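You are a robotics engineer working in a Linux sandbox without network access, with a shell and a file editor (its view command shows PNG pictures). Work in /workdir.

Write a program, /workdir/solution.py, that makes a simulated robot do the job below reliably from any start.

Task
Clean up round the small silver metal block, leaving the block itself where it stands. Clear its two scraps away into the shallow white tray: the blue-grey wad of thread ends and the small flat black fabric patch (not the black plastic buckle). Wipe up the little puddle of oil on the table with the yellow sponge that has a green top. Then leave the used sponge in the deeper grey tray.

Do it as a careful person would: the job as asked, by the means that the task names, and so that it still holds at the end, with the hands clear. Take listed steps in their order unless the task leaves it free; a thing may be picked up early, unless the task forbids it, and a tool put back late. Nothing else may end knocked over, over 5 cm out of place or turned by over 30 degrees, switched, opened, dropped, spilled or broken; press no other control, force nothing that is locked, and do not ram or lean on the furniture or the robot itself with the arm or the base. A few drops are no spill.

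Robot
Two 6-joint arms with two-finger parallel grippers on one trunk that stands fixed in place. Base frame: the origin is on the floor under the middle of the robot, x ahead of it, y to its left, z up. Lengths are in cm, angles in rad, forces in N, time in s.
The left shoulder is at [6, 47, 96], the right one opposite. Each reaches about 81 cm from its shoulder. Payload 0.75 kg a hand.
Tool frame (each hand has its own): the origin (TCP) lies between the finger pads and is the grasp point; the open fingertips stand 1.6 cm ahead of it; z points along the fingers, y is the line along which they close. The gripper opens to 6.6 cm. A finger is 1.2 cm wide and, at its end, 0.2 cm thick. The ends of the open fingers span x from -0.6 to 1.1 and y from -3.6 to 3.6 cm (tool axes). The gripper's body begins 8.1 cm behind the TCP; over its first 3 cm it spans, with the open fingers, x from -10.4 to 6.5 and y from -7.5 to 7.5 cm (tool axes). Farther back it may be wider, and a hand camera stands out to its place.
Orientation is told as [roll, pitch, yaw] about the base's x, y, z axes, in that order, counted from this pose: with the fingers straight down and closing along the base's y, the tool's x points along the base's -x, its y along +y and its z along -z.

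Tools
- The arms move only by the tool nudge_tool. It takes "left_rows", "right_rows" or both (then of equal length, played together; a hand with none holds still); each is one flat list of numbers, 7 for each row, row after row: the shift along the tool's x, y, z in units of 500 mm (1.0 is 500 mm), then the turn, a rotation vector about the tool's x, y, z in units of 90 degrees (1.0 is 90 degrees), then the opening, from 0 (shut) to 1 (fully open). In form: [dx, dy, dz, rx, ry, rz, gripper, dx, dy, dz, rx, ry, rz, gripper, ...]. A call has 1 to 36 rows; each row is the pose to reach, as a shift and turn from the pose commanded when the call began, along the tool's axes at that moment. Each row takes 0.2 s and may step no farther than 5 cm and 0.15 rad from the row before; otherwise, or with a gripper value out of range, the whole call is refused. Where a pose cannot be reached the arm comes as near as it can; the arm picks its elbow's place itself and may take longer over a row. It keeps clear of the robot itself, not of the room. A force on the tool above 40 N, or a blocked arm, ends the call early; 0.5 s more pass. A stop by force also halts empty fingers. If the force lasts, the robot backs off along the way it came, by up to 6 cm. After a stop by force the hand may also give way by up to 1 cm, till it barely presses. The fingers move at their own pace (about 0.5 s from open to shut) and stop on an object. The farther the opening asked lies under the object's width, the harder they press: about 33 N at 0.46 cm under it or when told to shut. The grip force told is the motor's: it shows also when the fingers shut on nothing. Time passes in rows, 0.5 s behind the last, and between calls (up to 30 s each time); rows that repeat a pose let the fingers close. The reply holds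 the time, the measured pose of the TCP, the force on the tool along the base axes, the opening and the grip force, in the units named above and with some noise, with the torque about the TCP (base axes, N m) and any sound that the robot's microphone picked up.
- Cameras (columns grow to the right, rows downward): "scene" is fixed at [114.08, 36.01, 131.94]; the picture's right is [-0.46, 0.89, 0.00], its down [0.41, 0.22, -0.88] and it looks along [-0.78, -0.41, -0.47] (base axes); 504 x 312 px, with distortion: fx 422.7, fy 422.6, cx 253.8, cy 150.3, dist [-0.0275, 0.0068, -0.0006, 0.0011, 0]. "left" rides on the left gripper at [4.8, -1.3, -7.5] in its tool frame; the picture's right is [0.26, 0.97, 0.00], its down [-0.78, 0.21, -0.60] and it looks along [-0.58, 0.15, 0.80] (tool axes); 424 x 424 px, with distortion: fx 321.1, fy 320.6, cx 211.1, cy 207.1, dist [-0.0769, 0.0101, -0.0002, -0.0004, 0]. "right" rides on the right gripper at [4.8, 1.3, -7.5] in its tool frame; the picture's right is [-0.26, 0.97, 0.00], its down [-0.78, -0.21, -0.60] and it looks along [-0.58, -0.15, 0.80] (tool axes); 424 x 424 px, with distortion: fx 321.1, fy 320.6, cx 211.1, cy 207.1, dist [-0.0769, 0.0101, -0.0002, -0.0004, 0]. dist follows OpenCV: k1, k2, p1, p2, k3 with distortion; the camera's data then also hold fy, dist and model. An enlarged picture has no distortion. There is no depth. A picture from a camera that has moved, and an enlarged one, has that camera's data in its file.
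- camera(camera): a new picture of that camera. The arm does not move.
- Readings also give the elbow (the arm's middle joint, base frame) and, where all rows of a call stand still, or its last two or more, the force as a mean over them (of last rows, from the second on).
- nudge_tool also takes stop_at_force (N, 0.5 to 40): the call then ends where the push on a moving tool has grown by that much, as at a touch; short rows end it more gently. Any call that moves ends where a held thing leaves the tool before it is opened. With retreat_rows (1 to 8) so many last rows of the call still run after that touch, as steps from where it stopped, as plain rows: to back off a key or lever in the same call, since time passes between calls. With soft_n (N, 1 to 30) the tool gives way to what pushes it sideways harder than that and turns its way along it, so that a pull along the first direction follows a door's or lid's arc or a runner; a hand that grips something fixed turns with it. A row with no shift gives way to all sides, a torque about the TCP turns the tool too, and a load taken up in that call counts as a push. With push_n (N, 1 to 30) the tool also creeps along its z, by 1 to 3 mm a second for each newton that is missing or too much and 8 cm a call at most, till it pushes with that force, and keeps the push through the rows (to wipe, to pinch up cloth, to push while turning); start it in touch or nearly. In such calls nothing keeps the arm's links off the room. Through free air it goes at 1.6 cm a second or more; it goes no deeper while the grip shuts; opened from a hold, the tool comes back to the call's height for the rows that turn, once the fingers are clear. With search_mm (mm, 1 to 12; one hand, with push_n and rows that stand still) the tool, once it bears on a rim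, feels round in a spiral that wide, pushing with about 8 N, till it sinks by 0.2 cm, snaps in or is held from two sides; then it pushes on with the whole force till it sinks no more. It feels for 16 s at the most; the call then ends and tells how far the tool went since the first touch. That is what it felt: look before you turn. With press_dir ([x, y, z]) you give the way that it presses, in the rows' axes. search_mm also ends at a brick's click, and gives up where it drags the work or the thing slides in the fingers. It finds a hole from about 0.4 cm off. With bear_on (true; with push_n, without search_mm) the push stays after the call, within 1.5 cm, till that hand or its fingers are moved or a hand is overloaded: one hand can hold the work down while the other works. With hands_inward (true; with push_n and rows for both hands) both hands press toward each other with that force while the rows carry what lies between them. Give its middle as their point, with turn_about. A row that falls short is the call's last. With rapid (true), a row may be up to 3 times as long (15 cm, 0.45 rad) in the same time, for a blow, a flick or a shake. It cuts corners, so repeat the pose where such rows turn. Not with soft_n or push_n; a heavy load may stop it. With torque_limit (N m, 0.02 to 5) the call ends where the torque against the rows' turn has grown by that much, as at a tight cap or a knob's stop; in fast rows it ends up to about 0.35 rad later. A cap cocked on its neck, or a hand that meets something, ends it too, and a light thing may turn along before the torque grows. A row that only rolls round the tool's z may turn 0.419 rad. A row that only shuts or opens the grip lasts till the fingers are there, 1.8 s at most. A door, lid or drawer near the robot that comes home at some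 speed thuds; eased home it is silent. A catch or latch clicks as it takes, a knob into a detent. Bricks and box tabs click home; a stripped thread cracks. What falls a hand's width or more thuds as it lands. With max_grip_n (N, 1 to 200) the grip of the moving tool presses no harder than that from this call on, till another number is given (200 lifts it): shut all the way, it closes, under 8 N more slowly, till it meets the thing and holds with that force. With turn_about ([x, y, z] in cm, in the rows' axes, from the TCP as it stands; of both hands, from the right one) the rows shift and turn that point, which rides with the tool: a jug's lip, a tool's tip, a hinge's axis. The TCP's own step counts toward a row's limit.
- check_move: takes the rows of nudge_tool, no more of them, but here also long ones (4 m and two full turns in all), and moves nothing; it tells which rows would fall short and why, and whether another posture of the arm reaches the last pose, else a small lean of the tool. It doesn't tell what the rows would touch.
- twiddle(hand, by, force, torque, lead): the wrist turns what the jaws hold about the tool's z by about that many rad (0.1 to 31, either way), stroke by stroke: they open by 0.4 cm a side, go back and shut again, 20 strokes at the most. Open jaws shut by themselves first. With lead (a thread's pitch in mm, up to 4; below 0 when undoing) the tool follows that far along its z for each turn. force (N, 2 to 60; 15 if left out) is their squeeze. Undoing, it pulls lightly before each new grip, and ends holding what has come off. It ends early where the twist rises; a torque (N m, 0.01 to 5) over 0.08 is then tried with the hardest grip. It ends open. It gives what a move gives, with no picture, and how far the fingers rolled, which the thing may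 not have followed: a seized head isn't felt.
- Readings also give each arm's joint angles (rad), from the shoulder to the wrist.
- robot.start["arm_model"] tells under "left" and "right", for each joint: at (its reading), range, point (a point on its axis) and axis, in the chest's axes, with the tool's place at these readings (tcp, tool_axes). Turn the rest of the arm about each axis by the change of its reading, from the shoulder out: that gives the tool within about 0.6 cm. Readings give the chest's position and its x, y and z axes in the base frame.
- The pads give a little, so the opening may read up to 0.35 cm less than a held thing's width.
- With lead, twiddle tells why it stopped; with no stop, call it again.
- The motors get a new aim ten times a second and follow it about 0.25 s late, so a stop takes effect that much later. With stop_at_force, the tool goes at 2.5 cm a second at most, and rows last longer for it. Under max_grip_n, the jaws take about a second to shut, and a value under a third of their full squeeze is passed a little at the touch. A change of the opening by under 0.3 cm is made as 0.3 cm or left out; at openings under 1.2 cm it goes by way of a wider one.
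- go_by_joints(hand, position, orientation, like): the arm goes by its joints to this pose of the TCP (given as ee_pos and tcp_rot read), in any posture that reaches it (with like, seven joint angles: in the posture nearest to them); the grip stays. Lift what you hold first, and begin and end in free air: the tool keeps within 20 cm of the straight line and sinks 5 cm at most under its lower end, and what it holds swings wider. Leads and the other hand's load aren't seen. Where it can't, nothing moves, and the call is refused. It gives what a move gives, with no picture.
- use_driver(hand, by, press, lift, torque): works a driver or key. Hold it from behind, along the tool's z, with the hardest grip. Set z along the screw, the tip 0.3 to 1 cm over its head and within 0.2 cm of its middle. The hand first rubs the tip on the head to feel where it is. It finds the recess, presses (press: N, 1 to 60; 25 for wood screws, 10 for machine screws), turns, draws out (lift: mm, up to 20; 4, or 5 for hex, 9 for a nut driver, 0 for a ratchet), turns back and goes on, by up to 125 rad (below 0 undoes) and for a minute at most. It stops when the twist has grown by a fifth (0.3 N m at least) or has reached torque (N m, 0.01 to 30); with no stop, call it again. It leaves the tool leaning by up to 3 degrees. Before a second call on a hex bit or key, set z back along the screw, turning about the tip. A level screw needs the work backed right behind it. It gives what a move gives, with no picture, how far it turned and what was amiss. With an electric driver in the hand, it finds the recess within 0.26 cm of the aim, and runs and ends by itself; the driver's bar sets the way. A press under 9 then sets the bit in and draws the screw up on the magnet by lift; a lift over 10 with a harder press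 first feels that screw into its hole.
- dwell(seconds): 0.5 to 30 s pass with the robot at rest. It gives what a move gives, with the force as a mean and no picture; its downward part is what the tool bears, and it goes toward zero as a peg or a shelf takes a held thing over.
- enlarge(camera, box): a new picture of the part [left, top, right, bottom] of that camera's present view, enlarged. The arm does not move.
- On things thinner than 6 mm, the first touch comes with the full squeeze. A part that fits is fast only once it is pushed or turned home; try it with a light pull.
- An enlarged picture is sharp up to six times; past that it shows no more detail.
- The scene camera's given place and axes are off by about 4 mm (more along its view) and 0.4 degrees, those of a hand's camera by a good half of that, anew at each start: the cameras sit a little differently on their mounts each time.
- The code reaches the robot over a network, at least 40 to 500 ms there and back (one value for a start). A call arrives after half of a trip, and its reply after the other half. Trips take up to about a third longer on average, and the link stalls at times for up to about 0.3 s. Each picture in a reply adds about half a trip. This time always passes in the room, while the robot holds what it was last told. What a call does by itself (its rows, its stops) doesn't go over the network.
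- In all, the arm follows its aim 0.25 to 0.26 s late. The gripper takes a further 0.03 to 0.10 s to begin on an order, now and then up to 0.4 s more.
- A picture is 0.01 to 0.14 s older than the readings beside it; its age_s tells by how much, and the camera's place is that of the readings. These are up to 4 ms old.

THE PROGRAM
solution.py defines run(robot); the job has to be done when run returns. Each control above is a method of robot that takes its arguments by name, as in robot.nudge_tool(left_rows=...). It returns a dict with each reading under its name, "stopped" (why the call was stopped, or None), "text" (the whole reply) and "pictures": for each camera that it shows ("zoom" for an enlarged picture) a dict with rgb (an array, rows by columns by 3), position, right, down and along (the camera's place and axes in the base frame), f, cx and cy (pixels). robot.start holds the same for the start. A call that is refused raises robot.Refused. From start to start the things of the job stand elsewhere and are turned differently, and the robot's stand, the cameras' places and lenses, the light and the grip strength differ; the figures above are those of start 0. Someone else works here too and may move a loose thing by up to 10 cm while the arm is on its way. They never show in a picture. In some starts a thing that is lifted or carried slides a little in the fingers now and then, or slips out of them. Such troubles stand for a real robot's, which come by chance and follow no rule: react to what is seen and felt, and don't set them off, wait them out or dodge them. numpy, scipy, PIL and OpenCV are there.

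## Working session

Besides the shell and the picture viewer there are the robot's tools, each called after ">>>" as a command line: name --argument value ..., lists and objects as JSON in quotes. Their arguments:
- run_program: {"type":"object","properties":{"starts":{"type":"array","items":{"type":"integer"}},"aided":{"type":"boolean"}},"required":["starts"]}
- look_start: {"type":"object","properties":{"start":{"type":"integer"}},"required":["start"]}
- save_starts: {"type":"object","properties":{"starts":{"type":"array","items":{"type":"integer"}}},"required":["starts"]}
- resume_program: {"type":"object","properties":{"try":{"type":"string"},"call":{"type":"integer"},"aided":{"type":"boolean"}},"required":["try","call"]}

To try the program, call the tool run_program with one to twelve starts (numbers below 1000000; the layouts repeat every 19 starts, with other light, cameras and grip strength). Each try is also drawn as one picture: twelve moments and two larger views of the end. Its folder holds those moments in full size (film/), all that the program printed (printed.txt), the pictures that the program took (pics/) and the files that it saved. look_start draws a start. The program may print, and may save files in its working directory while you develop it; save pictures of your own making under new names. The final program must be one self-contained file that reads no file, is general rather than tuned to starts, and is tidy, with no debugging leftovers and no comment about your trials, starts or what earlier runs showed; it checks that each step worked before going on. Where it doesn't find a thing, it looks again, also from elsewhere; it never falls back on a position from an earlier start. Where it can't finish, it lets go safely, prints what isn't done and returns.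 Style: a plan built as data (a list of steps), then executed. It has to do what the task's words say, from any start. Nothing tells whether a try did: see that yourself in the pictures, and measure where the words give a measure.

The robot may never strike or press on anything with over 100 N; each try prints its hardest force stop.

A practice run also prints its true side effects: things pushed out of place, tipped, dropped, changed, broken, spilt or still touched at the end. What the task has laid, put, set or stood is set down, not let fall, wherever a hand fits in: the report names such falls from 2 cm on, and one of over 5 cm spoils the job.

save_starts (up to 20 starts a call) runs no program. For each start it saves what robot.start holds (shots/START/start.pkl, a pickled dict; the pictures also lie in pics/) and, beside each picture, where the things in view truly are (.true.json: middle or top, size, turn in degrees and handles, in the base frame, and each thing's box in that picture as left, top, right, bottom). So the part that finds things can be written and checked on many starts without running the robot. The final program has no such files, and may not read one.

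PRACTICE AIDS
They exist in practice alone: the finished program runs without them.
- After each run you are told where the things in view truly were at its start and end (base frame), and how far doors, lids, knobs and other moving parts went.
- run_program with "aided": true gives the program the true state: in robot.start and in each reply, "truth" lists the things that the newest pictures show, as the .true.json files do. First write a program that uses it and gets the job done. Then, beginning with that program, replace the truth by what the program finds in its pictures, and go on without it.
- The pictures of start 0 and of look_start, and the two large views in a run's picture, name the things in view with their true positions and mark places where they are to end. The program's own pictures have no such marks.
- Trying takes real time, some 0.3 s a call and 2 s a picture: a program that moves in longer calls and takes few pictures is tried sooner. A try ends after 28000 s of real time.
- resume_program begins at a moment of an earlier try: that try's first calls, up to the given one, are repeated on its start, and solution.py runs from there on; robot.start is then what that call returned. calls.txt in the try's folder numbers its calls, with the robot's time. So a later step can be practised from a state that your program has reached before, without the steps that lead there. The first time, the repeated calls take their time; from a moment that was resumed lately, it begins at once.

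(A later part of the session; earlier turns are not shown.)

>>> run_program --starts '[43,49,50,51,54,55,56,57]' --aided true

```text
start 43: the program ran to its end; ended at 105 s after 69 calls; force stops 0; side effects: sponge was laid on the spill, not wiped over it; picture: runs/019_start43/film.png
truly, at the start (base frame, cm): wad of thread ends middle [64.8, -9.0, 83.7], turned 0.0 degrees; drip tray top [57.0, -28.7, 80.3], turned 168.0 degrees; hook patch middle [58.5, -9.0, 82.5], turned 0.0 degrees; sponge middle [44.3, -7.4, 81.6]; empty grey tray top [57.1, 26.6, 80.3], turned -69.0 degrees; marker pen middle [60.0, -79.0, 80.9], turned 0.0 degrees; foam panel middle [53.1, -96.0, 80.5], turned 0.0 degrees; empty grey tray middle [57.1, 26.6, 81.7], turned -69.0 degrees
truly, at the end (base frame, cm): wad of thread ends middle [58.1, -16.1, 81.5]; drip tray top [57.0, -28.7, 80.3], turned 168.0 degrees; hook patch middle [58.5, -9.0, 82.5], turned 0.0 degrees; sponge middle [44.3, -7.4, 81.6], turned -70.0 degrees; empty grey tray top [57.1, 26.6, 80.3], turned -69.0 degrees; empty grey tray middle [57.1, 26.6, 81.7], turned -69.0 degrees; drip tray middle [57.0, -28.7, 80.9], turned 168.0 degrees
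DROP wad [{'name': 'wad of thread ends', 'centre': [58.1, -16.1, 81.5], 'corners': [[55.7, -13.0, 81.5], [54.3, -16.4, 81.5], [60.5, -19.1, 81.5], [62.0, -15.8, 81.5]], 'top_z': 82.9}]
Trying to put the wad of thread ends in the white tray: the right arm was stopped: the held thing left the tool.
Trying to put the wad of thread ends in the white tray: the wad lies where it cannot be taken.
Trying to put the wad of thread ends in the white tray: the wad lies where it cannot be taken.
Trying to put the wad of thread ends in the white tray: the wad lies where it cannot be taken.
Trying to put the wad of thread ends in the white tray: the wad lies where it cannot be taken.
Trying to put the wad of thread ends in the white tray: the wad lies where it cannot be taken.
Not done: put the wad of thread ends in the white tray; put the fabric patch in the white tray; wipe up the oil; put the sponge in the grey tray; check the work.

start 49: the program ran to its end; ended at 346 s after 191 calls; force stops 0; side effects: none; picture: runs/019_start49/film.png
truly, at the start (base frame, cm): wad of thread ends middle [64.8, -9.0, 83.7], turned 0.0 degrees; drip tray top [46.3, -25.0, 80.3], turned -83.0 degrees; hook patch middle [58.5, -9.0, 82.5], turned 0.0 degrees; sponge middle [46.3, 2.5, 81.6]; empty grey tray top [54.8, 19.7, 80.3], turned 136.0 degrees; drip tray middle [46.3, -25.0, 80.9], turned -83.0 degrees; empty grey tray middle [54.8, 19.7, 81.7], turned 136.0 degrees; silica gel cassette middle [62.0, -9.0, 81.1], turned 0.0 degrees
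truly, at the end (base frame, cm): wad of thread ends middle [45.5, -21.7, 81.9]; drip tray top [46.3, -25.0, 80.3], turned -83.0 degrees; hook patch middle [50.3, -21.8, 82.2], turned -7.0 degrees; sponge middle [55.4, 19.8, 82.0], turned 45.0 degrees; empty grey tray top [54.8, 19.7, 80.3], turned 136.0 degrees; drip tray middle [46.3, -25.0, 80.9], turned -83.0 degrees; empty grey tray middle [54.8, 19.7, 81.7], turned 136.0 degrees
truly, parts that move: first tote near latch turns from 0 (shut) to 75 (open) degrees: -0 at the start, -0 to -0 on the way, -0 at the end
DROP wad [{'name': 'wad of thread ends', 'centre': [57.8, -18.6, 81.5], 'corners': [[56.6, -14.9, 81.5], [54.1, -17.5, 81.5], [59.0, -22.2, 81.5], [61.5, -19.6, 81.5]], 'top_z': 82.9}]
Trying to put the wad of thread ends in the white tray: the right arm was stopped: the held thing left the tool.
DROP patch [{'name': 'hook patch', 'centre': [50.3, -21.8, 82.2], 'size': [5.0, 4.0, 0.6], 'yaw': -7.0, 'tilt': 38, 'foot_top_z': [80.4, 84.0]}]
Trying to put the fabric patch in the white tray: the right arm was stopped: the held thing left the tool.
DROP sponge [{'name': 'sponge', 'centre': [45.7, 1.8, 81.6], 'size': [9.5, 6.5, 3.2], 'yaw': -81.0, 'tilt': 0, 'foot_top_z': [80.0, 83.2]}]
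Trying to wipe up the oil: the left arm was stopped: the held thing left the tool.
The job is done.

start 50: the program ran to its end; ended at 860 s after 473 calls; force stops 4, the hardest at 40 N; side effects: none; picture: runs/019_start50/film.png
truly, at the start (base frame, cm): wad of thread ends middle [64.8, -14.0, 83.7], turned 0.0 degrees; drip tray top [55.0, -34.5, 80.3], turned 165.0 degrees; hook patch middle [58.5, -14.0, 82.5], turned 0.0 degrees; sponge middle [46.9, -6.5, 81.6]; empty grey tray top [58.5, 19.6, 80.3], turned 120.0 degrees; drip tray middle [55.0, -34.5, 80.9], turned 165.0 degrees; silica gel cassette middle [62.0, -14.0, 81.1], turned 0.0 degrees; empty grey tray middle [58.5, 19.6, 81.7], turned 120.0 degrees
truly, at the end (base frame, cm): wad of thread ends middle [52.5, -32.8, 81.9]; drip tray top [55.0, -34.5, 80.3], turned 165.0 degrees; hook patch middle [59.6, -36.8, 80.7], turned -105.0 degrees; sponge middle [57.6, 19.4, 82.0], turned 25.0 degrees; empty grey tray top [58.5, 19.6, 80.3], turned 120.0 degrees; drip tray middle [55.0, -34.5, 80.9], turned 165.0 degrees; empty grey tray middle [58.5, 19.6, 81.7], turned 120.0 degrees
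truly, parts that move: first tote near latch turns from 0 (shut) to 75 (open) degrees: -0 at the start, -0 to -0 on the way, -0 at the end
DROP wad [{'name': 'wad of thread ends', 'centre': [64.6, -15.5, 83.7], 'corners': [[61.3, -13.6, 83.7], [61.2, -17.2, 83.7], [68.0, -17.4, 83.7], [68.1, -13.8, 83.7]], 'top_z': 85.1}]
Trying to put the wad of thread ends in the white tray: the right arm was stopped: the held thing left the tool.
DROP patch [{'name': 'hook patch', 'centre': [58.9, -20.0, 80.3], 'size': [5.0, 4.0, 0.6], 'yaw': -4.0, 'tilt': 0, 'foot_top_z': [80.0, 80.6]}]
Trying to put the fabric patch in the white tray: the right arm was stopped: the held thing left the tool.
Trying to put the fabric patch in the white tray: the patch is not where it was.
DROP sponge [{'name': 'sponge', 'centre': [56.7, -3.0, 83.3], 'size': [9.5, 6.5, 3.2], 'yaw': -111.0, 'tilt': 49, 'foot_top_z': [79.7, 86.8]}]
Trying to wipe up the oil: the right arm was stopped: the held thing left the tool.
Trying to wipe up the oil: some oil is left on the table.
Trying to wipe up the oil: some oil is left on the table.
The job is done.

start 51: the program ran to its end; ended at 290 s after 199 calls; force stops 0; side effects: none; picture: runs/019_start51/film.png
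truly, at the start (base frame, cm): wad of thread ends middle [64.8, -9.0, 83.7], turned 0.0 degrees; drip tray top [49.4, -27.5, 80.3], turned -120.0 degrees; hook patch middle [58.5, -9.0, 82.5], turned 0.0 degrees; sponge middle [50.1, 15.3, 81.6]; empty grey tray middle [52.0, 30.5, 81.7], turned 21.0 degrees; marker pen middle [60.0, -79.0, 80.9], turned 0.0 degrees; pen middle [63.5, -58.0, 80.5], turned -17.0 degrees; foam panel middle [53.1, -96.0, 80.5], turned 0.0 degrees; silica gel cassette middle [62.0, -9.0, 81.1], turned 0.0 degrees
truly, at the end (base frame, cm): wad of thread ends middle [50.4, -25.9, 81.9]; drip tray top [49.3, -27.5, 80.3], turned -120.0 degrees; hook patch middle [45.4, -30.5, 80.7], turned 60.0 degrees; sponge middle [52.3, 30.7, 82.0], turned -66.0 degrees; drip tray middle [49.3, -27.5, 80.9], turned -120.0 degrees; empty grey tray middle [52.1, 30.8, 81.7], turned 21.0 degrees
truly, parts that move: first tote near latch turns from 0 (shut) to 75 (open) degrees: -0 at the start, -0 to -0 on the way, -0 at the end; second tote near latch turns from 0 (shut) to 75 (open) degrees: -0 at the start, -0 to -0 on the way, -0 at the end
DROP wad [{'name': 'wad of thread ends', 'centre': [50.5, -25.9, 81.9], 'corners': [[49.2, -22.3, 81.9], [46.7, -25.0, 81.9], [51.8, -29.5, 81.9], [54.2, -26.9, 81.9]], 'top_z': 83.3}]
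Trying to put the wad of thread ends in the white tray: the right arm was stopped: the held thing left the tool.
DROP patch [{'name': 'hook patch', 'centre': [47.1, -27.5, 82.3], 'size': [5.0, 4.0, 0.6], 'yaw': 52.0, 'tilt': 41, 'foot_top_z': [80.4, 84.1]}]
Trying to put the fabric patch in the white tray: the right arm was stopped: the held thing left the tool.
DROP sponge [{'name': 'sponge', 'centre': [53.3, 7.4, 81.7], 'size': [9.5, 6.5, 3.2], 'yaw': -27.0, 'tilt': 2, 'foot_top_z': [80.0, 83.5]}]
Trying to wipe up the oil: the left arm was stopped: the held thing left the tool.
The job is done.

start 54: the program ran to its end; ended at 175 s after 98 calls; force stops 0; side effects: sponge was laid on the spill, not wiped over it; picture: runs/019_start54/film.png
truly, at the start (base frame, cm): wad of thread ends middle [64.8, -9.0, 83.7], turned 0.0 degrees; drip tray top [66.1, -27.0, 80.3], turned -65.0 degrees; hook patch middle [58.5, -9.0, 82.5], turned 0.0 degrees; sponge middle [45.1, 3.8, 81.6]; empty grey tray top [56.4, 27.0, 80.3], turned 29.0 degrees; empty grey tray middle [56.4, 27.0, 81.7], turned 29.0 degrees; silica gel cassette middle [62.0, -9.0, 81.1], turned 0.0 degrees; drip tray middle [66.1, -27.0, 80.9], turned -65.0 degrees
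truly, at the end (base frame, cm): wad of thread ends middle [65.5, -14.0, 82.7]; drip tray top [66.1, -27.0, 80.3], turned -65.0 degrees; hook patch middle [58.5, -9.0, 82.5], turned 0.0 degrees; sponge middle [45.1, 3.8, 81.6], turned 2.0 degrees; empty grey tray top [56.4, 27.0, 80.3], turned 29.0 degrees; empty grey tray middle [56.4, 27.0, 81.7], turned 29.0 degrees
DROP wad [{'name': 'wad of thread ends', 'centre': [65.5, -14.0, 82.7], 'corners': [[68.3, -11.9, 84.1], [61.8, -13.2, 82.6], [62.7, -16.2, 81.3], [69.3, -14.7, 82.4]], 'top_z': 85.3}]
Trying to put the wad of thread ends in the white tray: the right arm was stopped: the held thing left the tool.
Trying to put the wad of thread ends in the white tray: the wad lies where it cannot be taken.
Trying to put the wad of thread ends in the white tray: the wad lies where it cannot be taken.
Trying to put the wad of thread ends in the white tray: the wad lies where it cannot be taken.
Trying to put the wad of thread ends in the white tray: the wad lies where it cannot be taken.
Trying to put the wad of thread ends in the white tray: the wad lies where it cannot be taken.
Not done: put the wad of thread ends in the white tray; put the fabric patch in the white tray; wipe up the oil; put the sponge in the grey tray; check the work.

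start 55: the program ran to its end; ended at 281 s after 165 calls; force stops 0; side effects: none; picture: runs/019_start55/film.png
truly, at the start (base frame, cm): wad of thread ends middle [64.8, -9.0, 83.7], turned 0.0 degrees; drip tray top [68.4, -27.5, 80.3], turned -36.0 degrees; hook patch middle [58.5, -9.0, 82.5], turned 0.0 degrees; sponge middle [45.7, -5.4, 81.6]; empty grey tray top [47.0, 28.4, 80.3], turned -162.0 degrees; silica gel cassette middle [62.0, -9.0, 81.1], turned 0.0 degrees; empty grey tray middle [47.0, 28.4, 81.7], turned -162.0 degrees; drip tray middle [68.4, -27.5, 80.9], turned -36.0 degrees
truly, at the end (base frame, cm): wad of thread ends middle [67.5, -25.7, 81.9]; drip tray top [68.4, -27.5, 80.3], turned -36.0 degrees; hook patch middle [69.8, -31.2, 80.7], turned 26.0 degrees; sponge middle [47.2, 28.9, 82.0], turned 112.0 degrees; empty grey tray middle [47.0, 28.4, 81.7], turned -161.0 degrees
truly, parts that move: first tote near latch turns from 0 (shut) to 75 (open) degrees: -0 at the start, -0 to -0 on the way, -0 at the end
DROP wad [{'name': 'wad of thread ends', 'centre': [67.5, -25.7, 81.9], 'corners': [[65.5, -22.4, 81.9], [63.6, -25.5, 81.9], [69.5, -29.0, 81.9], [71.3, -25.9, 81.9]], 'top_z': 83.3}]
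Trying to put the wad of thread ends in the white tray: the right arm was stopped: the held thing left the tool.
DROP patch [{'name': 'hook patch', 'centre': [69.8, -31.2, 80.7], 'size': [5.0, 4.0, 0.6], 'yaw': 26.0, 'tilt': 0, 'foot_top_z': [80.4, 81.0]}]
Trying to put the fabric patch in the white tray: the right arm was stopped: the held thing left the tool.
DROP sponge [{'name': 'sponge', 'centre': [53.5, 2.8, 81.6], 'size': [9.5, 6.5, 3.2], 'yaw': -12.0, 'tilt': 0, 'foot_top_z': [80.0, 83.2]}]
Trying to wipe up the oil: the left arm was stopped: the held thing left the tool.
The job is done.

start 56: the program ran to its end; ended at 299 s after 190 calls; force stops 0; side effects: none; picture: runs/019_start56/film.png
truly, at the start (base frame, cm): wad of thread ends middle [64.8, -9.0, 83.7], turned 0.0 degrees; drip tray top [59.6, -27.9, 80.3], turned -27.0 degrees; hook patch middle [58.5, -9.0, 82.5], turned 0.0 degrees; sponge middle [47.7, 1.8, 81.6]; empty grey tray top [47.3, 23.8, 80.3], turned 174.0 degrees; marker pen middle [60.0, -79.0, 80.9], turned 0.0 degrees; empty grey tray middle [47.3, 23.8, 81.7], turned 174.0 degrees; foam panel middle [53.1, -96.0, 80.5], turned 0.0 degrees; pen middle [63.5, -58.0, 80.5], turned -17.0 degrees
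truly, at the end (base frame, cm): wad of thread ends middle [56.6, -25.1, 81.9]; drip tray top [59.6, -27.9, 80.3], turned -27.0 degrees; hook patch middle [63.9, -28.9, 80.7], turned -12.0 degrees; sponge middle [47.5, 23.6, 82.0], turned -98.0 degrees; empty grey tray middle [47.3, 23.8, 81.7], turned 174.0 degrees
truly, parts that move: first tote near latch turns from 0 (shut) to 75 (open) degrees: -0 at the start, -0 to -0 on the way, -0 at the end
DROP wad [{'name': 'wad of thread ends', 'centre': [61.5, -15.9, 81.5], 'corners': [[64.3, -13.3, 81.5], [57.7, -15.0, 81.5], [58.6, -18.5, 81.5], [65.2, -16.8, 81.5]], 'top_z': 82.9}]
Trying to put the wad of thread ends in the white tray: the right arm was stopped: the held thing left the tool.
Trying to put the wad of thread ends in the white tray: the wad lies where it cannot be taken.
DROP patch [{'name': 'hook patch', 'centre': [63.9, -28.9, 80.7], 'size': [5.0, 4.0, 0.6], 'yaw': -12.0, 'tilt': 0, 'foot_top_z': [80.4, 81.0]}]
Trying to put the fabric patch in the white tray: the right arm was stopped: the held thing left the tool.
DROP sponge [{'name': 'sponge', 'centre': [53.0, 1.4, 81.6], 'size': [9.5, 6.5, 3.2], 'yaw': -54.0, 'tilt': 0, 'foot_top_z': [80.0, 83.2]}]
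Trying to wipe up the oil: the left arm was stopped: the held thing left the tool.
The job is done.

start 57: the program ran to its end; ended at 374 s after 211 calls; force stops 0; side effects: sponge is still touched; picture: runs/019_start57/film.png
truly, at the start (base frame, cm): wad of thread ends middle [64.8, -9.0, 83.7], turned 0.0 degrees; drip tray top [56.6, -31.6, 80.3], turned 99.0 degrees; hook patch middle [58.5, -9.0, 82.5], turned 0.0 degrees; sponge middle [44.1, -2.9, 81.6]; empty grey tray top [47.0, 24.8, 80.3], turned -74.0 degrees; drip tray middle [56.6, -31.6, 80.9], turned 99.0 degrees; silica gel cassette middle [62.0, -9.0, 81.1], turned 0.0 degrees; empty grey tray middle [47.0, 24.8, 81.7], turned -74.0 degrees
truly, at the end (base frame, cm): wad of thread ends middle [59.2, -29.0, 81.9]; drip tray top [56.6, -31.6, 80.3], turned 99.0 degrees; hook patch middle [53.1, -25.9, 80.7], turned 29.0 degrees; sponge middle [11.8, 12.5, 7.9], turned -50.0 degrees; empty grey tray top [47.0, 24.8, 80.3], turned -74.0 degrees; empty grey tray middle [47.0, 24.8, 81.7], turned -74.0 degrees; drip tray middle [56.6, -31.6, 80.9], turned 99.0 degrees
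truly, parts that move: first tote near latch turns from 0 (shut) to 75 (open) degrees: -0 at the start, -0 to -0 on the way, -0 at the end
DROP wad [{'name': 'wad of thread ends', 'centre': [59.3, -29.0, 81.9], 'corners': [[59.7, -25.1, 81.9], [56.3, -26.5, 81.9], [58.9, -32.8, 81.9], [62.2, -31.4, 81.9]], 'top_z': 83.3}]
Trying to put the wad of thread ends in the white tray: the right arm was stopped: the held thing left the tool.
Trying to put the fabric patch in the white tray: the patch is not where it was.
DROP patch [{'name': 'hook patch', 'centre': [53.1, -25.9, 80.7], 'size': [5.0, 4.0, 0.6], 'yaw': 29.0, 'tilt': 180, 'foot_top_z': [80.4, 81.0]}]
Trying to put the fabric patch in the white tray: the right arm was stopped: the held thing left the tool.
DROP sponge [{'name': 'sponge', 'centre': [52.2, 5.3, 81.7], 'size': [9.5, 6.5, 3.2], 'yaw': -26.0, 'tilt': 2, 'foot_top_z': [79.9, 83.4]}]
Trying to wipe up the oil: the left arm was stopped: the held thing left the tool.
Trying to wipe up the oil: the sponge slipped from the fingers.
Trying to wipe up the oil: the sponge was not found.
Trying to wipe up the oil: the sponge was not found.
Trying to wipe up the oil: the sponge was not found.
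Trying to wipe up the oil: the sponge was not found.
Not done: wipe up the oil; put the sponge in the grey tray; check the work.
```

```bash
cd /workdir; sed -n '/DROP sponge/,$p' runs/019_start57/dbg.txt | grep -v "adopt wad\|adopt block\|adopt grey\|adopt white\|adopt patch" | cut -c1-230 | head -64
```

```text
>> DROP sponge 5 7 T[52.2, 5.3, 81.7]y-26.0t2
153 t259 l 7 [53.28  7.78 85.08] err [ 1.37 -1.14  0.32] F9 w 0.23 9.4 st 0.79 T[52.2, 5.3, 81.7]y-26.0t2 
!! carry the left arm was stopped: the held thing left the tool
## free_hands
154 t260 l 3 [53.22  7.76 85.09]   F9 w 0.23 9.3 st 0.79 T[52.1, 5.2, 81.7]y-26.0t2 
## carry [44.14 -3.11 79.99  1.29  0.    0.  ]
155 t263 l 15 [44.63 -2.8  85.77] err [0.41 0.02 1.01] F29 w 0.21 8.3 st 0.19 T[42.2, -2.9, 82.1]y-106.0t12 
## put [44.14 -3.11 79.99  1.29  0.    0.  ]
156 t265 l 3 [44.41 -2.94 84.42] err [ 0.19 -0.12  0.47] F12 w 0.21 7.7 st 0.17 T[41.8, -3.0, 81.6]y-106.0t1 
157 t266 l 4 [44.39 -3.04 83.7 ] err [ 0.17 -0.22  0.48] F10 w 0.18 7.5 st 0.16 T[41.8, -3.1, 81.6]y-106.0t4 
158 t267 l 3 [44.34 -2.95 83.3 ] err [ 0.12 -0.12  0.55] F13 w 0.18 7.5 st 0.16 T[41.8, -3.1, 81.5]y-106.0t5 
159 t269 l 3 [44.3  -2.93 83.22] err [ 0.08 -0.1   0.47] F19 w 0.18 7.6 st 0.16 T[41.8, -3.1, 81.5]y-106.0t5 
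!! put the sponge slipped from the fingers
!! free_hands the sponge slipped from the fingers
## free_hands
160 t270 l 3 [44.3  -2.93 83.22]   F18 w 0.18 7.3 st 0.16 T[41.8, -3.1, 81.5]y-106.0t5 
161 t271 l 4 [44.36 -2.99 84.31] err [ 0.07 -0.07  0.29] F7 w 0.21 8.3 st 0.17 T[41.8, -3.1, 81.6]y-106.0t1 
162 t273 l 3 [44.36 -3.16 84.69]   F17 w 6.55 0.1 st 0.17 T[39.3, -2.5, 81.4]y-106.0t15 
163 t274 l 3 [44.38 -3.08 84.7 ]   F6 w 5.36 0.0 st 0.18 T[39.6, -2.5, 81.5]y-106.0t4 
164 t276 l 3 [44.37 -3.09 84.76]   F11 w 6.58 0.0 st 0.18 T[39.2, -2.5, 81.4]y-106.0t16 
165 t277 l 5 [44.05 -2.84 86.16] err [-0.24  0.09 -0.96] F10 w 6.6 0.1 st 0.21 T[35.7, -2.5, 34.2]y-62.0t141 
166 t278 l 3 [44.2  -3.01 87.3 ] err [-0.09 -0.09  0.18] F11 w 6.6 0.1 st 0.21 T[11.8, 12.5, 7.9]y-50.0t91 
167 t285 l 31 [ 23.98  29.02 107.69]   F16 w 6.6 0.0 st 0.00 T[11.8, 12.5, 7.9]y-50.0t92 
## look_round
169 adopt sponge False spong 0.00  T[11.8, 12.5, 7.9]y-50.0t92
## locate sponge [44.12 -3.33 80.   -4.99  0.    0.  ] 14.0
170 adopt sponge False  T[11.8, 12.5, 7.9]y-50.0t92
171 t292 l 21 [35.12  8.75 99.77]   F15 w 6.6 0.1 st 0.00 T[11.8, 12.5, 7.9]y-50.0t92 
172 look l None False spong 0.01 | block 0.69/0.90/1.0 x2 | white 0.48/0.82/0.9 x2 | wad *0.70/1.00/1.0 x0 | patch 0.77/0.80/0.9 x2
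173 adopt sponge False  T[11.8, 12.5, 7.9]y-50.0t92
174 t298 l 21 [ 23.93  28.85 107.85]   F14 w 6.6 0.0 st 0.00 T[11.8, 12.5, 7.9]y-50.0t92 
175 t302 r 17 [ 34.41 -14.52  99.7 ]   F18 w 6.6 0.2 st 0.00 T[11.8, 12.5, 7.9]y-50.0t92 
176 look r None False spong 0.03 | block 0.59/0.95/0.5 x0 | grey  0.47/0.99/0.3 x1 | patch 0.44/0.94/0.4 x24
177 adopt sponge False  T[11.8, 12.5, 7.9]y-50.0t92
!! locate the sponge was not found
!! look_round the sponge was not found
## free_hands
178 t307 r 17 [ 24.14 -29.   107.91]   F14 w 6.6 0.0 st 0.00 T[11.8, 12.5, 7.9]y-50.0t92 
## look_round
180 adopt sponge False spong 0.00  T[11.8, 12.5, 7.9]y-50.0t92
## locate sponge [44.12 -3.33 80.   -4.99  0.    0.  ] 14.0
181 adopt sponge False  T[11.8, 12.5, 7.9]y-50.0t92
182 t314 l 21 [ 35.38   8.74 100.52]   F24 w 6.6 0.1 st 0.00 T[11.8, 12.5, 7.9]y-50.0t92 
183 look l None False spong 0.01 | block 0.69/0.90/1.0 x1 | white 0.50/0.79/0.9 x2 | wad *0.69/1.00/1.0 x0 | patch 0.82/0.79/0.9 x3
184 adopt sponge False  T[11.8, 12.5, 7.9]y-50.0t92
185 t320 l 21 [ 24.03  28.91 107.67]   F14 w 6.6 0.0 st 0.00 T[11.8, 12.5, 7.9]y-50.0t92 
186 t324 r 17 [ 34.31 -14.44 100.05]   F18 w 6.6 0.0 st 0.00 T[11.8, 12.5, 7.9]y-50.0t92 
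187 look r None False spong 0.03 | block 0.61/0.98/0.5 x0 | grey  0.49/0.99/0.4 x1 | patch 0.47/0.98/0.4 x17
188 adopt sponge False  T[11.8, 12.5, 7.9]y-50.0t92
!! locate the sponge was not found
!! look_round the sponge was not found
## free_hands
189 t330 r 17 [ 24.12 -29.   107.85]   F15 w 6.6 0.0 st 0.00 T[11.8, 12.5, 7.9]y-50.0t92 
## look_round
191 adopt sponge False spong 0.00  T[11.8, 12.5, 7.9]y-50.0t92
## locate sponge [44.12 -3.33 80.   -4.99  0.    0.  ] 14.0
192 adopt sponge False  T[11.8, 12.5, 7.9]y-50.0t92
193 t336 l 21 [ 35.17   8.53 100.37]   F24 w 6.6 0.1 st 0.00 T[11.8, 12.5, 7.9]y-50.0t92 
194 look l None False spong 0.01 | block 0.70/0.90/1.0 x1 | white 0.47/0.79/0.9 x2 | wad *0.67/1.00/1.0 x0 | patch 0.83/0.80/0.9 x4
195 adopt sponge False  T[11.8, 12.5, 7.9]y-50.0t92
196 t342 l 21 [ 23.91  28.97 107.76]   F15 w 6.6 0.0 st 0.00 T[11.8, 12.5, 7.9]y-50.0t92 
197 t346 r 17 [ 34.54 -14.53  99.93]   F17 w 6.6 0.0 st 0.00 T[11.8, 12.5, 7.9]y-50.0t92 
198 look r None False spong 0.03 | block 0.60/0.97/0.5 x0 | grey  0.46/0.99/0.3 x0 | patch 0.49/0.94/0.4 x14
199 adopt sponge False  T[11.8, 12.5, 7.9]y-50.0t92
```

```bash
cd /workdir; sed -n '/DROP sponge/,$p' runs/019_start50/dbg.txt | grep -v "adopt wad\|adopt block\|adopt grey\|adopt white\|adopt patch" | cut -c1-200 | head -75; grep "OIL\|stopped in" runs/019_start50/dbg.txt | cut -c1-160
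```

```text
>> DROP sponge 13 20 T[56.7, -3.0, 83.3]y-111.0t49
139 t249 r 20 [56.38 -2.62 84.96] err [-4.91 -1.63  0.25] F4 w 2.97 5.5 st 0.27 T[56.7, -3.0, 83.3]y-111.0t49 
!! carry the right arm was stopped: the held thing left the tool
## free_hands
140 t250 r 3 [56.39 -2.65 84.94]   F4 w 2.97 5.4 st 0.27 T[56.7, -3.0, 83.3]y-111.0t49 
## carry [47.03 -6.37 79.99  5.32  0.    0.  ]
141 t254 r 13 [47.3  -6.66 84.12] err [ 0.15 -0.11 -0.59] F27 w 2.97 6.1 st 0.32 T[48.0, -6.3, 82.5]y-51.0t35 
## put [47.03 -6.37 79.99  5.32  0.    0.  ]
142 t255 r 2 [47.18 -6.57 83.98] err [ 0.03 -0.02  0.08] F26 w 2.97 6.0 st 0.35 T[47.9, -6.3, 82.5]y-51.0t34 
143 t256 r 4 [47.28 -6.42 83.4 ] err [0.13 0.13 0.62] F14 w 2.97 5.7 st 0.33 T[47.9, -6.2, 82.2]y-51.0t33 
144 t257 r 3 [47.23 -6.44 83.01] err [0.08 0.11 0.31] F18 w 2.97 5.6 st 0.34 T[47.9, -6.2, 82.0]y-51.0t31 
145 t258 r 2 [47.23 -6.43 83.  ] err [0.08 0.12 0.3 ] F17 w 2.97 5.9 st 0.34 T[47.9, -6.2, 82.0]y-51.0t31 
146 t259 r 2 [47.23 -6.43 83.  ] err [0.08 0.12 0.3 ] F13 w 2.97 5.5 st 0.34 T[47.9, -6.2, 82.0]y-51.0t31 
147 t260 r 2 [47.22 -6.43 82.99] err [0.07 0.12 0.29] F12 w 2.97 5.2 st 0.34 T[47.8, -6.2, 82.0]y-51.0t31 
148 t261 r 2 [47.21 -6.44 82.99] err [0.06 0.11 0.29] F15 w 2.97 5.4 st 0.34 T[47.8, -6.2, 82.0]y-51.0t31 
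149 t262 r 2 [47.16 -6.45 82.86] err [0.01 0.1  0.16] F27 w 2.97 5.5 st 0.32 T[47.8, -6.2, 81.9]y-51.0t30 
150 t263 r 3 [47.26 -6.37 83.92] err [0.1  0.08 0.26] F10 w 2.97 6.5 st 0.35 T[47.9, -6.1, 82.5]y-51.0t35 
151 t266 r 3 [47.34 -6.35 84.04]   F2 w 6.57 0.4 st 0.36 T[48.4, -5.8, 82.8]y-51.0t40 
152 t267 r 3 [47.35 -6.33 84.09]   F3 w 5.4 0.0 st 0.36 T[48.0, -6.1, 82.5]y-52.0t29 
153 t268 r 3 [47.36 -6.34 84.09]   F5 w 6.6 0.4 st 0.35 T[48.4, -5.8, 82.8]y-52.0t39 
154 t270 r 5 [47.   -6.56 85.66] err [-0.16 -0.11 -1.1 ] F8 w 6.6 0.1 st 0.39 T[47.4, -6.7, 81.6]y-50.0t0 
155 t271 r 3 [47.17 -6.1  86.88] err [0.01 0.35 0.12] F8 w 6.6 0.0 st 0.39 T[47.4, -6.7, 81.6]y-50.0t0 
156 t278 r 33 [ 23.84 -29.12 107.84]   F15 w 6.6 0.2 st 0.00 T[47.4, -6.7, 81.6]y-50.0t0 
157 adopt sponge True spong 0.85/1.00/1.0 x2 [47.49 -6.53 80.   -0.88  0.    0.  ] T[47.4, -6.7, 81.6]y-50.0t0
## look_round
158 adopt sponge True spong 0.90/1.00/1.0 x0 [47.5  -6.53 80.   -0.88  0.    0.  ] T[47.4, -6.7, 81.6]y-50.0t0
164 OIL 18.0 [61.11 -1.73 80.  ]
## pick sponge cost 8.11 right turn 180 tilt 35
165 t292 r 35 [ 51.25 -10.89  87.76]   F36 w 6.6 0.2 st 0.98 T[47.4, -6.7, 81.6]y-50.0t0 
166 look r sponge True spong 0.79/1.00/1.0 x0 rel [-0.1  -0.02  0.04] [47.48 -6.54 80.   -0.88  0.    0.  ] T[47.4, -6.7, 81.6]y-50.0t0
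167 t293 r 2 [ 51.13 -10.96  87.11] err [ 0.09 -0.1   0.17] F32 w 6.6 0.2 st 0.94 T[47.4, -6.7, 81.6]y-50.0t0 
168 look r sponge True spong 0.91/1.00/1.0 x0 rel [-0.01  0.01  0.01] [47.47 -6.53 80.   -0.88  0.    0.  ] T[47.4, -6.7, 81.6]y-50.0t0
169 t296 r 7 [47.16 -6.68 85.26] err [-0.37 -0.07 -0.77] F36 w 6.6 0.1 st 0.56 T[47.4, -6.7, 81.6]y-50.0t0 
170 t297 r 2 [47.55 -6.45 86.43] err [0.01 0.17 0.39] F35 w 6.6 0.2 st 0.65 T[47.4, -6.7, 81.6]y-50.0t0 
171 look r sponge True spong 0.55/1.00/0.3 x0 rel [ 0.01 -0.01 -0.01] [47.48 -6.53 80.   -0.88  0.    0.  ] T[47.4, -6.7, 81.6]y-50.0t0
## straddle
172 t298 r 4 [46.85 -7.14 86.55] err [-0.02  0.03 -0.23] F28 w 6.6 0.0 st 0.00 T[47.4, -6.7, 81.6]y-50.0t0 
173 t300 r 4 [46.78 -7.27 85.66] err [-0.09 -0.11  0.31] F6 w 6.6 0.1 st 0.00 T[47.4, -6.7, 81.6]y-50.0t0 
174 t301 r 2 [46.81 -7.21 84.98] err [-0.06 -0.04 -0.3 ] F25 w 6.6 0.1 st 0.00 T[47.4, -6.7, 81.6]y-50.0t0 
175 t302 r 4 [47.26 -6.9  85.33] err [-0.07 -0.12  0.05] F26 w 6.6 0.0 st 0.00 T[47.4, -6.7, 81.6]y-50.0t0 
176 t304 r 9 [48.08 -6.11 84.38] err [0.   0.06 0.14] F36 w 6.6 0.3 st 0.77 T[47.9, -6.4, 81.6]y-52.0t0 
177 t306 r 4 [47.9  -6.24 83.08] err [-0.18 -0.07 -0.1 ] F34 w 6.6 0.3 st 0.75 T[47.8, -6.5, 81.8]y-52.0t8 
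178 t309 r 3 [47.89 -6.24 83.03]   F6 w 4.59 5.5 st 0.74 T[47.8, -6.5, 81.7]y-51.0t8 
## carry [59.67 -1.03 79.5   3.84  0.    0.  ]
179 t311 r 4 [47.73 -6.41 84.78] err [-0.13 -0.15 -0.26] F37 w 4.32 5.7 st 0.72 T[47.7, -6.7, 83.1]y-52.0t14 
180 t315 r 18 [59.59 -1.11 85.31] err [-0.05 -0.06  0.27] F38 w 4.29 5.9 st 0.88 T[59.4, -1.3, 83.5]y-142.0t15 
181 t316 r 4 [59.56 -1.09 83.88] err [-0.08 -0.04 -0.23] F7 w 4.32 5.4 st 0.87 T[59.4, -1.2, 82.2]y-141.0t15 
182 t318 r 4 [59.64 -1.   83.03] err [0.   0.05 0.35] F30 w 4.32 6.5 st 0.86 T[59.5, -1.2, 81.8]y-141.0t10 
183 t319 r 2 [59.75 -0.9  82.92] err [0.1  0.15 0.38] F15 w 4.32 6.7 st 0.87 T[59.5, -1.1, 81.7]y-141.0t9 
184 t320 r 2 [59.74 -0.91 82.87] err [0.09 0.14 0.33] F11 w 4.32 6.3 st 0.86 T[59.5, -1.1, 81.7]y-141.0t9 
185 t321 r 2 [59.66 -0.98 82.65] err [0.01 0.07 0.11] F9 w 4.35 6.1 st 0.84 T[59.5, -1.1, 81.6]y-142.0t7 
186 t328 r 36 [60.01 -1.15 83.22] err [ 0.37 -0.1   0.68] F37 w 4.32 6.1 st 0.89 T[59.8, -1.4, 81.9]y-141.0t11 
187 t329 r 1 [60.   -1.11 83.24]   F36 w 4.32 6.2 st 0.89 T[59.8, -1.3, 81.9]y-141.0t11 
## carry [51.24 -8.1  79.5   3.84  0.    0.  ]
188 t331 r 4 [60.02 -0.96 85.38] err [-0.    0.13  0.23] F15 w 4.32 5.2 st 1.04 T[59.9, -1.1, 83.6]y-142.0t15 
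189 t333 r 7 [51.25 -8.16 84.41] err [ 0.03 -0.04 -0.75] F23 w 4.29 5.5 st 0.58 T[51.1, -8.3, 82.7]y-141.0t16 
190 OIL 5.1 [61.82 -2.61 80.  ]
## carry [59.67 -1.03 79.5   3.84  0.    0.  ]
191 t340 r 3 [51.   -8.19 85.22] err [-0.24 -0.01  0.06] F20 w 4.29 6.0 st 0.55 T[50.9, -8.3, 83.5]y-141.0t15 
192 t342 r 7 [59.6  -1.09 85.47] err [-0.04 -0.04  0.32] F38 w 4.29 5.7 st 0.89 T[59.5, -1.2, 83.7]y-142.0t15 
193 t343 r 4 [59.83 -0.94 84.63] err [0.18 0.11 0.36] F5 w 4.29 5.3 st 0.93 T[59.7, -1.1, 82.9]y-142.0t15 
194 t344 r 4 [59.67 -1.12 83.51] err [ 0.03 -0.07  0.07] F14 w 4.32 5.4 st 0.86 T[59.6, -1.3, 82.0]y-142.0t13 
195 t346 r 3 [59.79 -1.09 83.03] err [ 0.14 -0.03  0.49] F9 w 4.32 6.0 st 0.86 T[59.6, -1.2, 81.8]y-142.0t9 
196 t347 r 3 [59.76 -1.08 82.74] err [ 0.12 -0.03  0.2 ] F19 w 4.35 7.2 st 0.84 T[59.6, -1.2, 81.7]y-142.0t8 
197 t348 r 2 [59.8  -1.04 82.82] err [0.15 0.02 0.28] F28 w 4.32 6.3 st 0.87 T[59.6, -1.2, 81.7]y-142.0t8 
198 t349 r 2 [59.79 -1.04 82.79] err [0.14 0.02 0.25] F8 w 4.32 6.7 st 0.88 T[59.6, -1.2, 81.7]y-142.0t8 
199 t350 r 2 [59.8  -1.13 82.93] err [ 0.15 -0.07  0.4 ] F5 w 4.32 6.3 st 0.85 T[59.6, -1.3, 81.7]y-142.0t9 
200 t351 r 2 [59.77 -1.09 82.91] err [ 0.12 -0.04  0.37] F18 w 4.32 6.6 st 0.84 T[59.6, -1.2, 81.7]y-142.0t9 
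201 t359 r 36 [60.03 -1.41 83.27] err [ 0.38 -0.36  0.73] F36 w 4.32 6.0 st 0.83 T[59.9, -1.6, 81.9]y-141.0t11 
202 t360 r 1 [60.03 -1.38 83.28]   F36 w 4.32 5.8 st 0.84 T[59.9, -1.6, 81.9]y-141.0t12 
## carry [51.24 -8.1  79.5   3.84  0.    0.  ]
203 t362 r 7 [60.01 -1.34 87.12] err [-0.04  0.02 -0.11] F11 w 4.29 5.5 st 1.01 T[59.9, -1.5, 85.4]y-142.0t15 
204 t364 r 7 [51.34 -8.3  87.53] err [ 0.12 -0.18  0.3 ] F22 w 4.29 5.7 st 0.42 T[51.2, -8.4, 85.8]y-142.0t15 
205 OIL 2.3 [62.94 -1.55 80.  ]
## carry [59.67 -1.03 79.5   3.84  0.    0.  ]
117 OIL 20.9 [60.18 -1.51 80.  ]
118 OIL 23.5 [60.33 -1.58 80.  ]
119 OIL 23.6 [60.33 -1.61 80.  ]
164 OIL 18.0 [61.11 -1.73 80.  ]
190 OIL 5.1 [61.82 -2.61 80.  ]
205 OIL 2.3 [62.94 -1.55 80.  ]
217 OIL 1.5 [60.84 -3.6  80.  ]
232 t422 r 7 [59.74 -1.28 85.68] err [8.53 6.85 0.52] F37 w 4.32 5.4 st 0.87 T[59.6, -1.4, 83.9]y-142.0t15 stopped in row 2 (right hand): the force on the tool 
234 OIL 1.5 [60.86 -3.59 80.  ]
237 t435 r 4 [59.44 -0.89 85.24] err [-0.2   0.16 -0.48] F27 w 4.32 5.6 st 0.93 T[59.3, -1.0, 83.5]y-142.0t15 stopped in row 4 (right hand): the force on the to
249 OIL 1.5 [60.86 -3.59 80.  ]
284 OIL 1.4 [63.09 -1.57 80.  ]
314 OIL 1.4 [63.08 -1.57 80.  ]
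327 t612 r 2 [61.86 -0.83 84.94] err [-0.06 -0.02  0.04] F14 w 4.17 5.2 st 0.69 T[61.8, -0.8, 83.3]y-153.0t24 stopped in row 2 (right hand): the force on the to
330 OIL 1.3 [63.06 -1.63 80.  ]
344 t647 r 2 [62.2  -1.22 84.83] err [ 0.01 -0.05 -0.06] F12 w 4.17 5.2 st 0.70 T[62.1, -1.2, 83.2]y-152.0t25 stopped in row 2 (right hand): the force on the to
347 OIL 1.1 [60.91 -3.72 80.  ]
363 OIL 1.1 [60.91 -3.72 80.  ]
377 OIL 1.1 [60.91 -3.72 80.  ]
418 OIL 1.2 [60.92 -3.79 80.  ]
446 OIL 0.0 
473 OIL 0.0 
```

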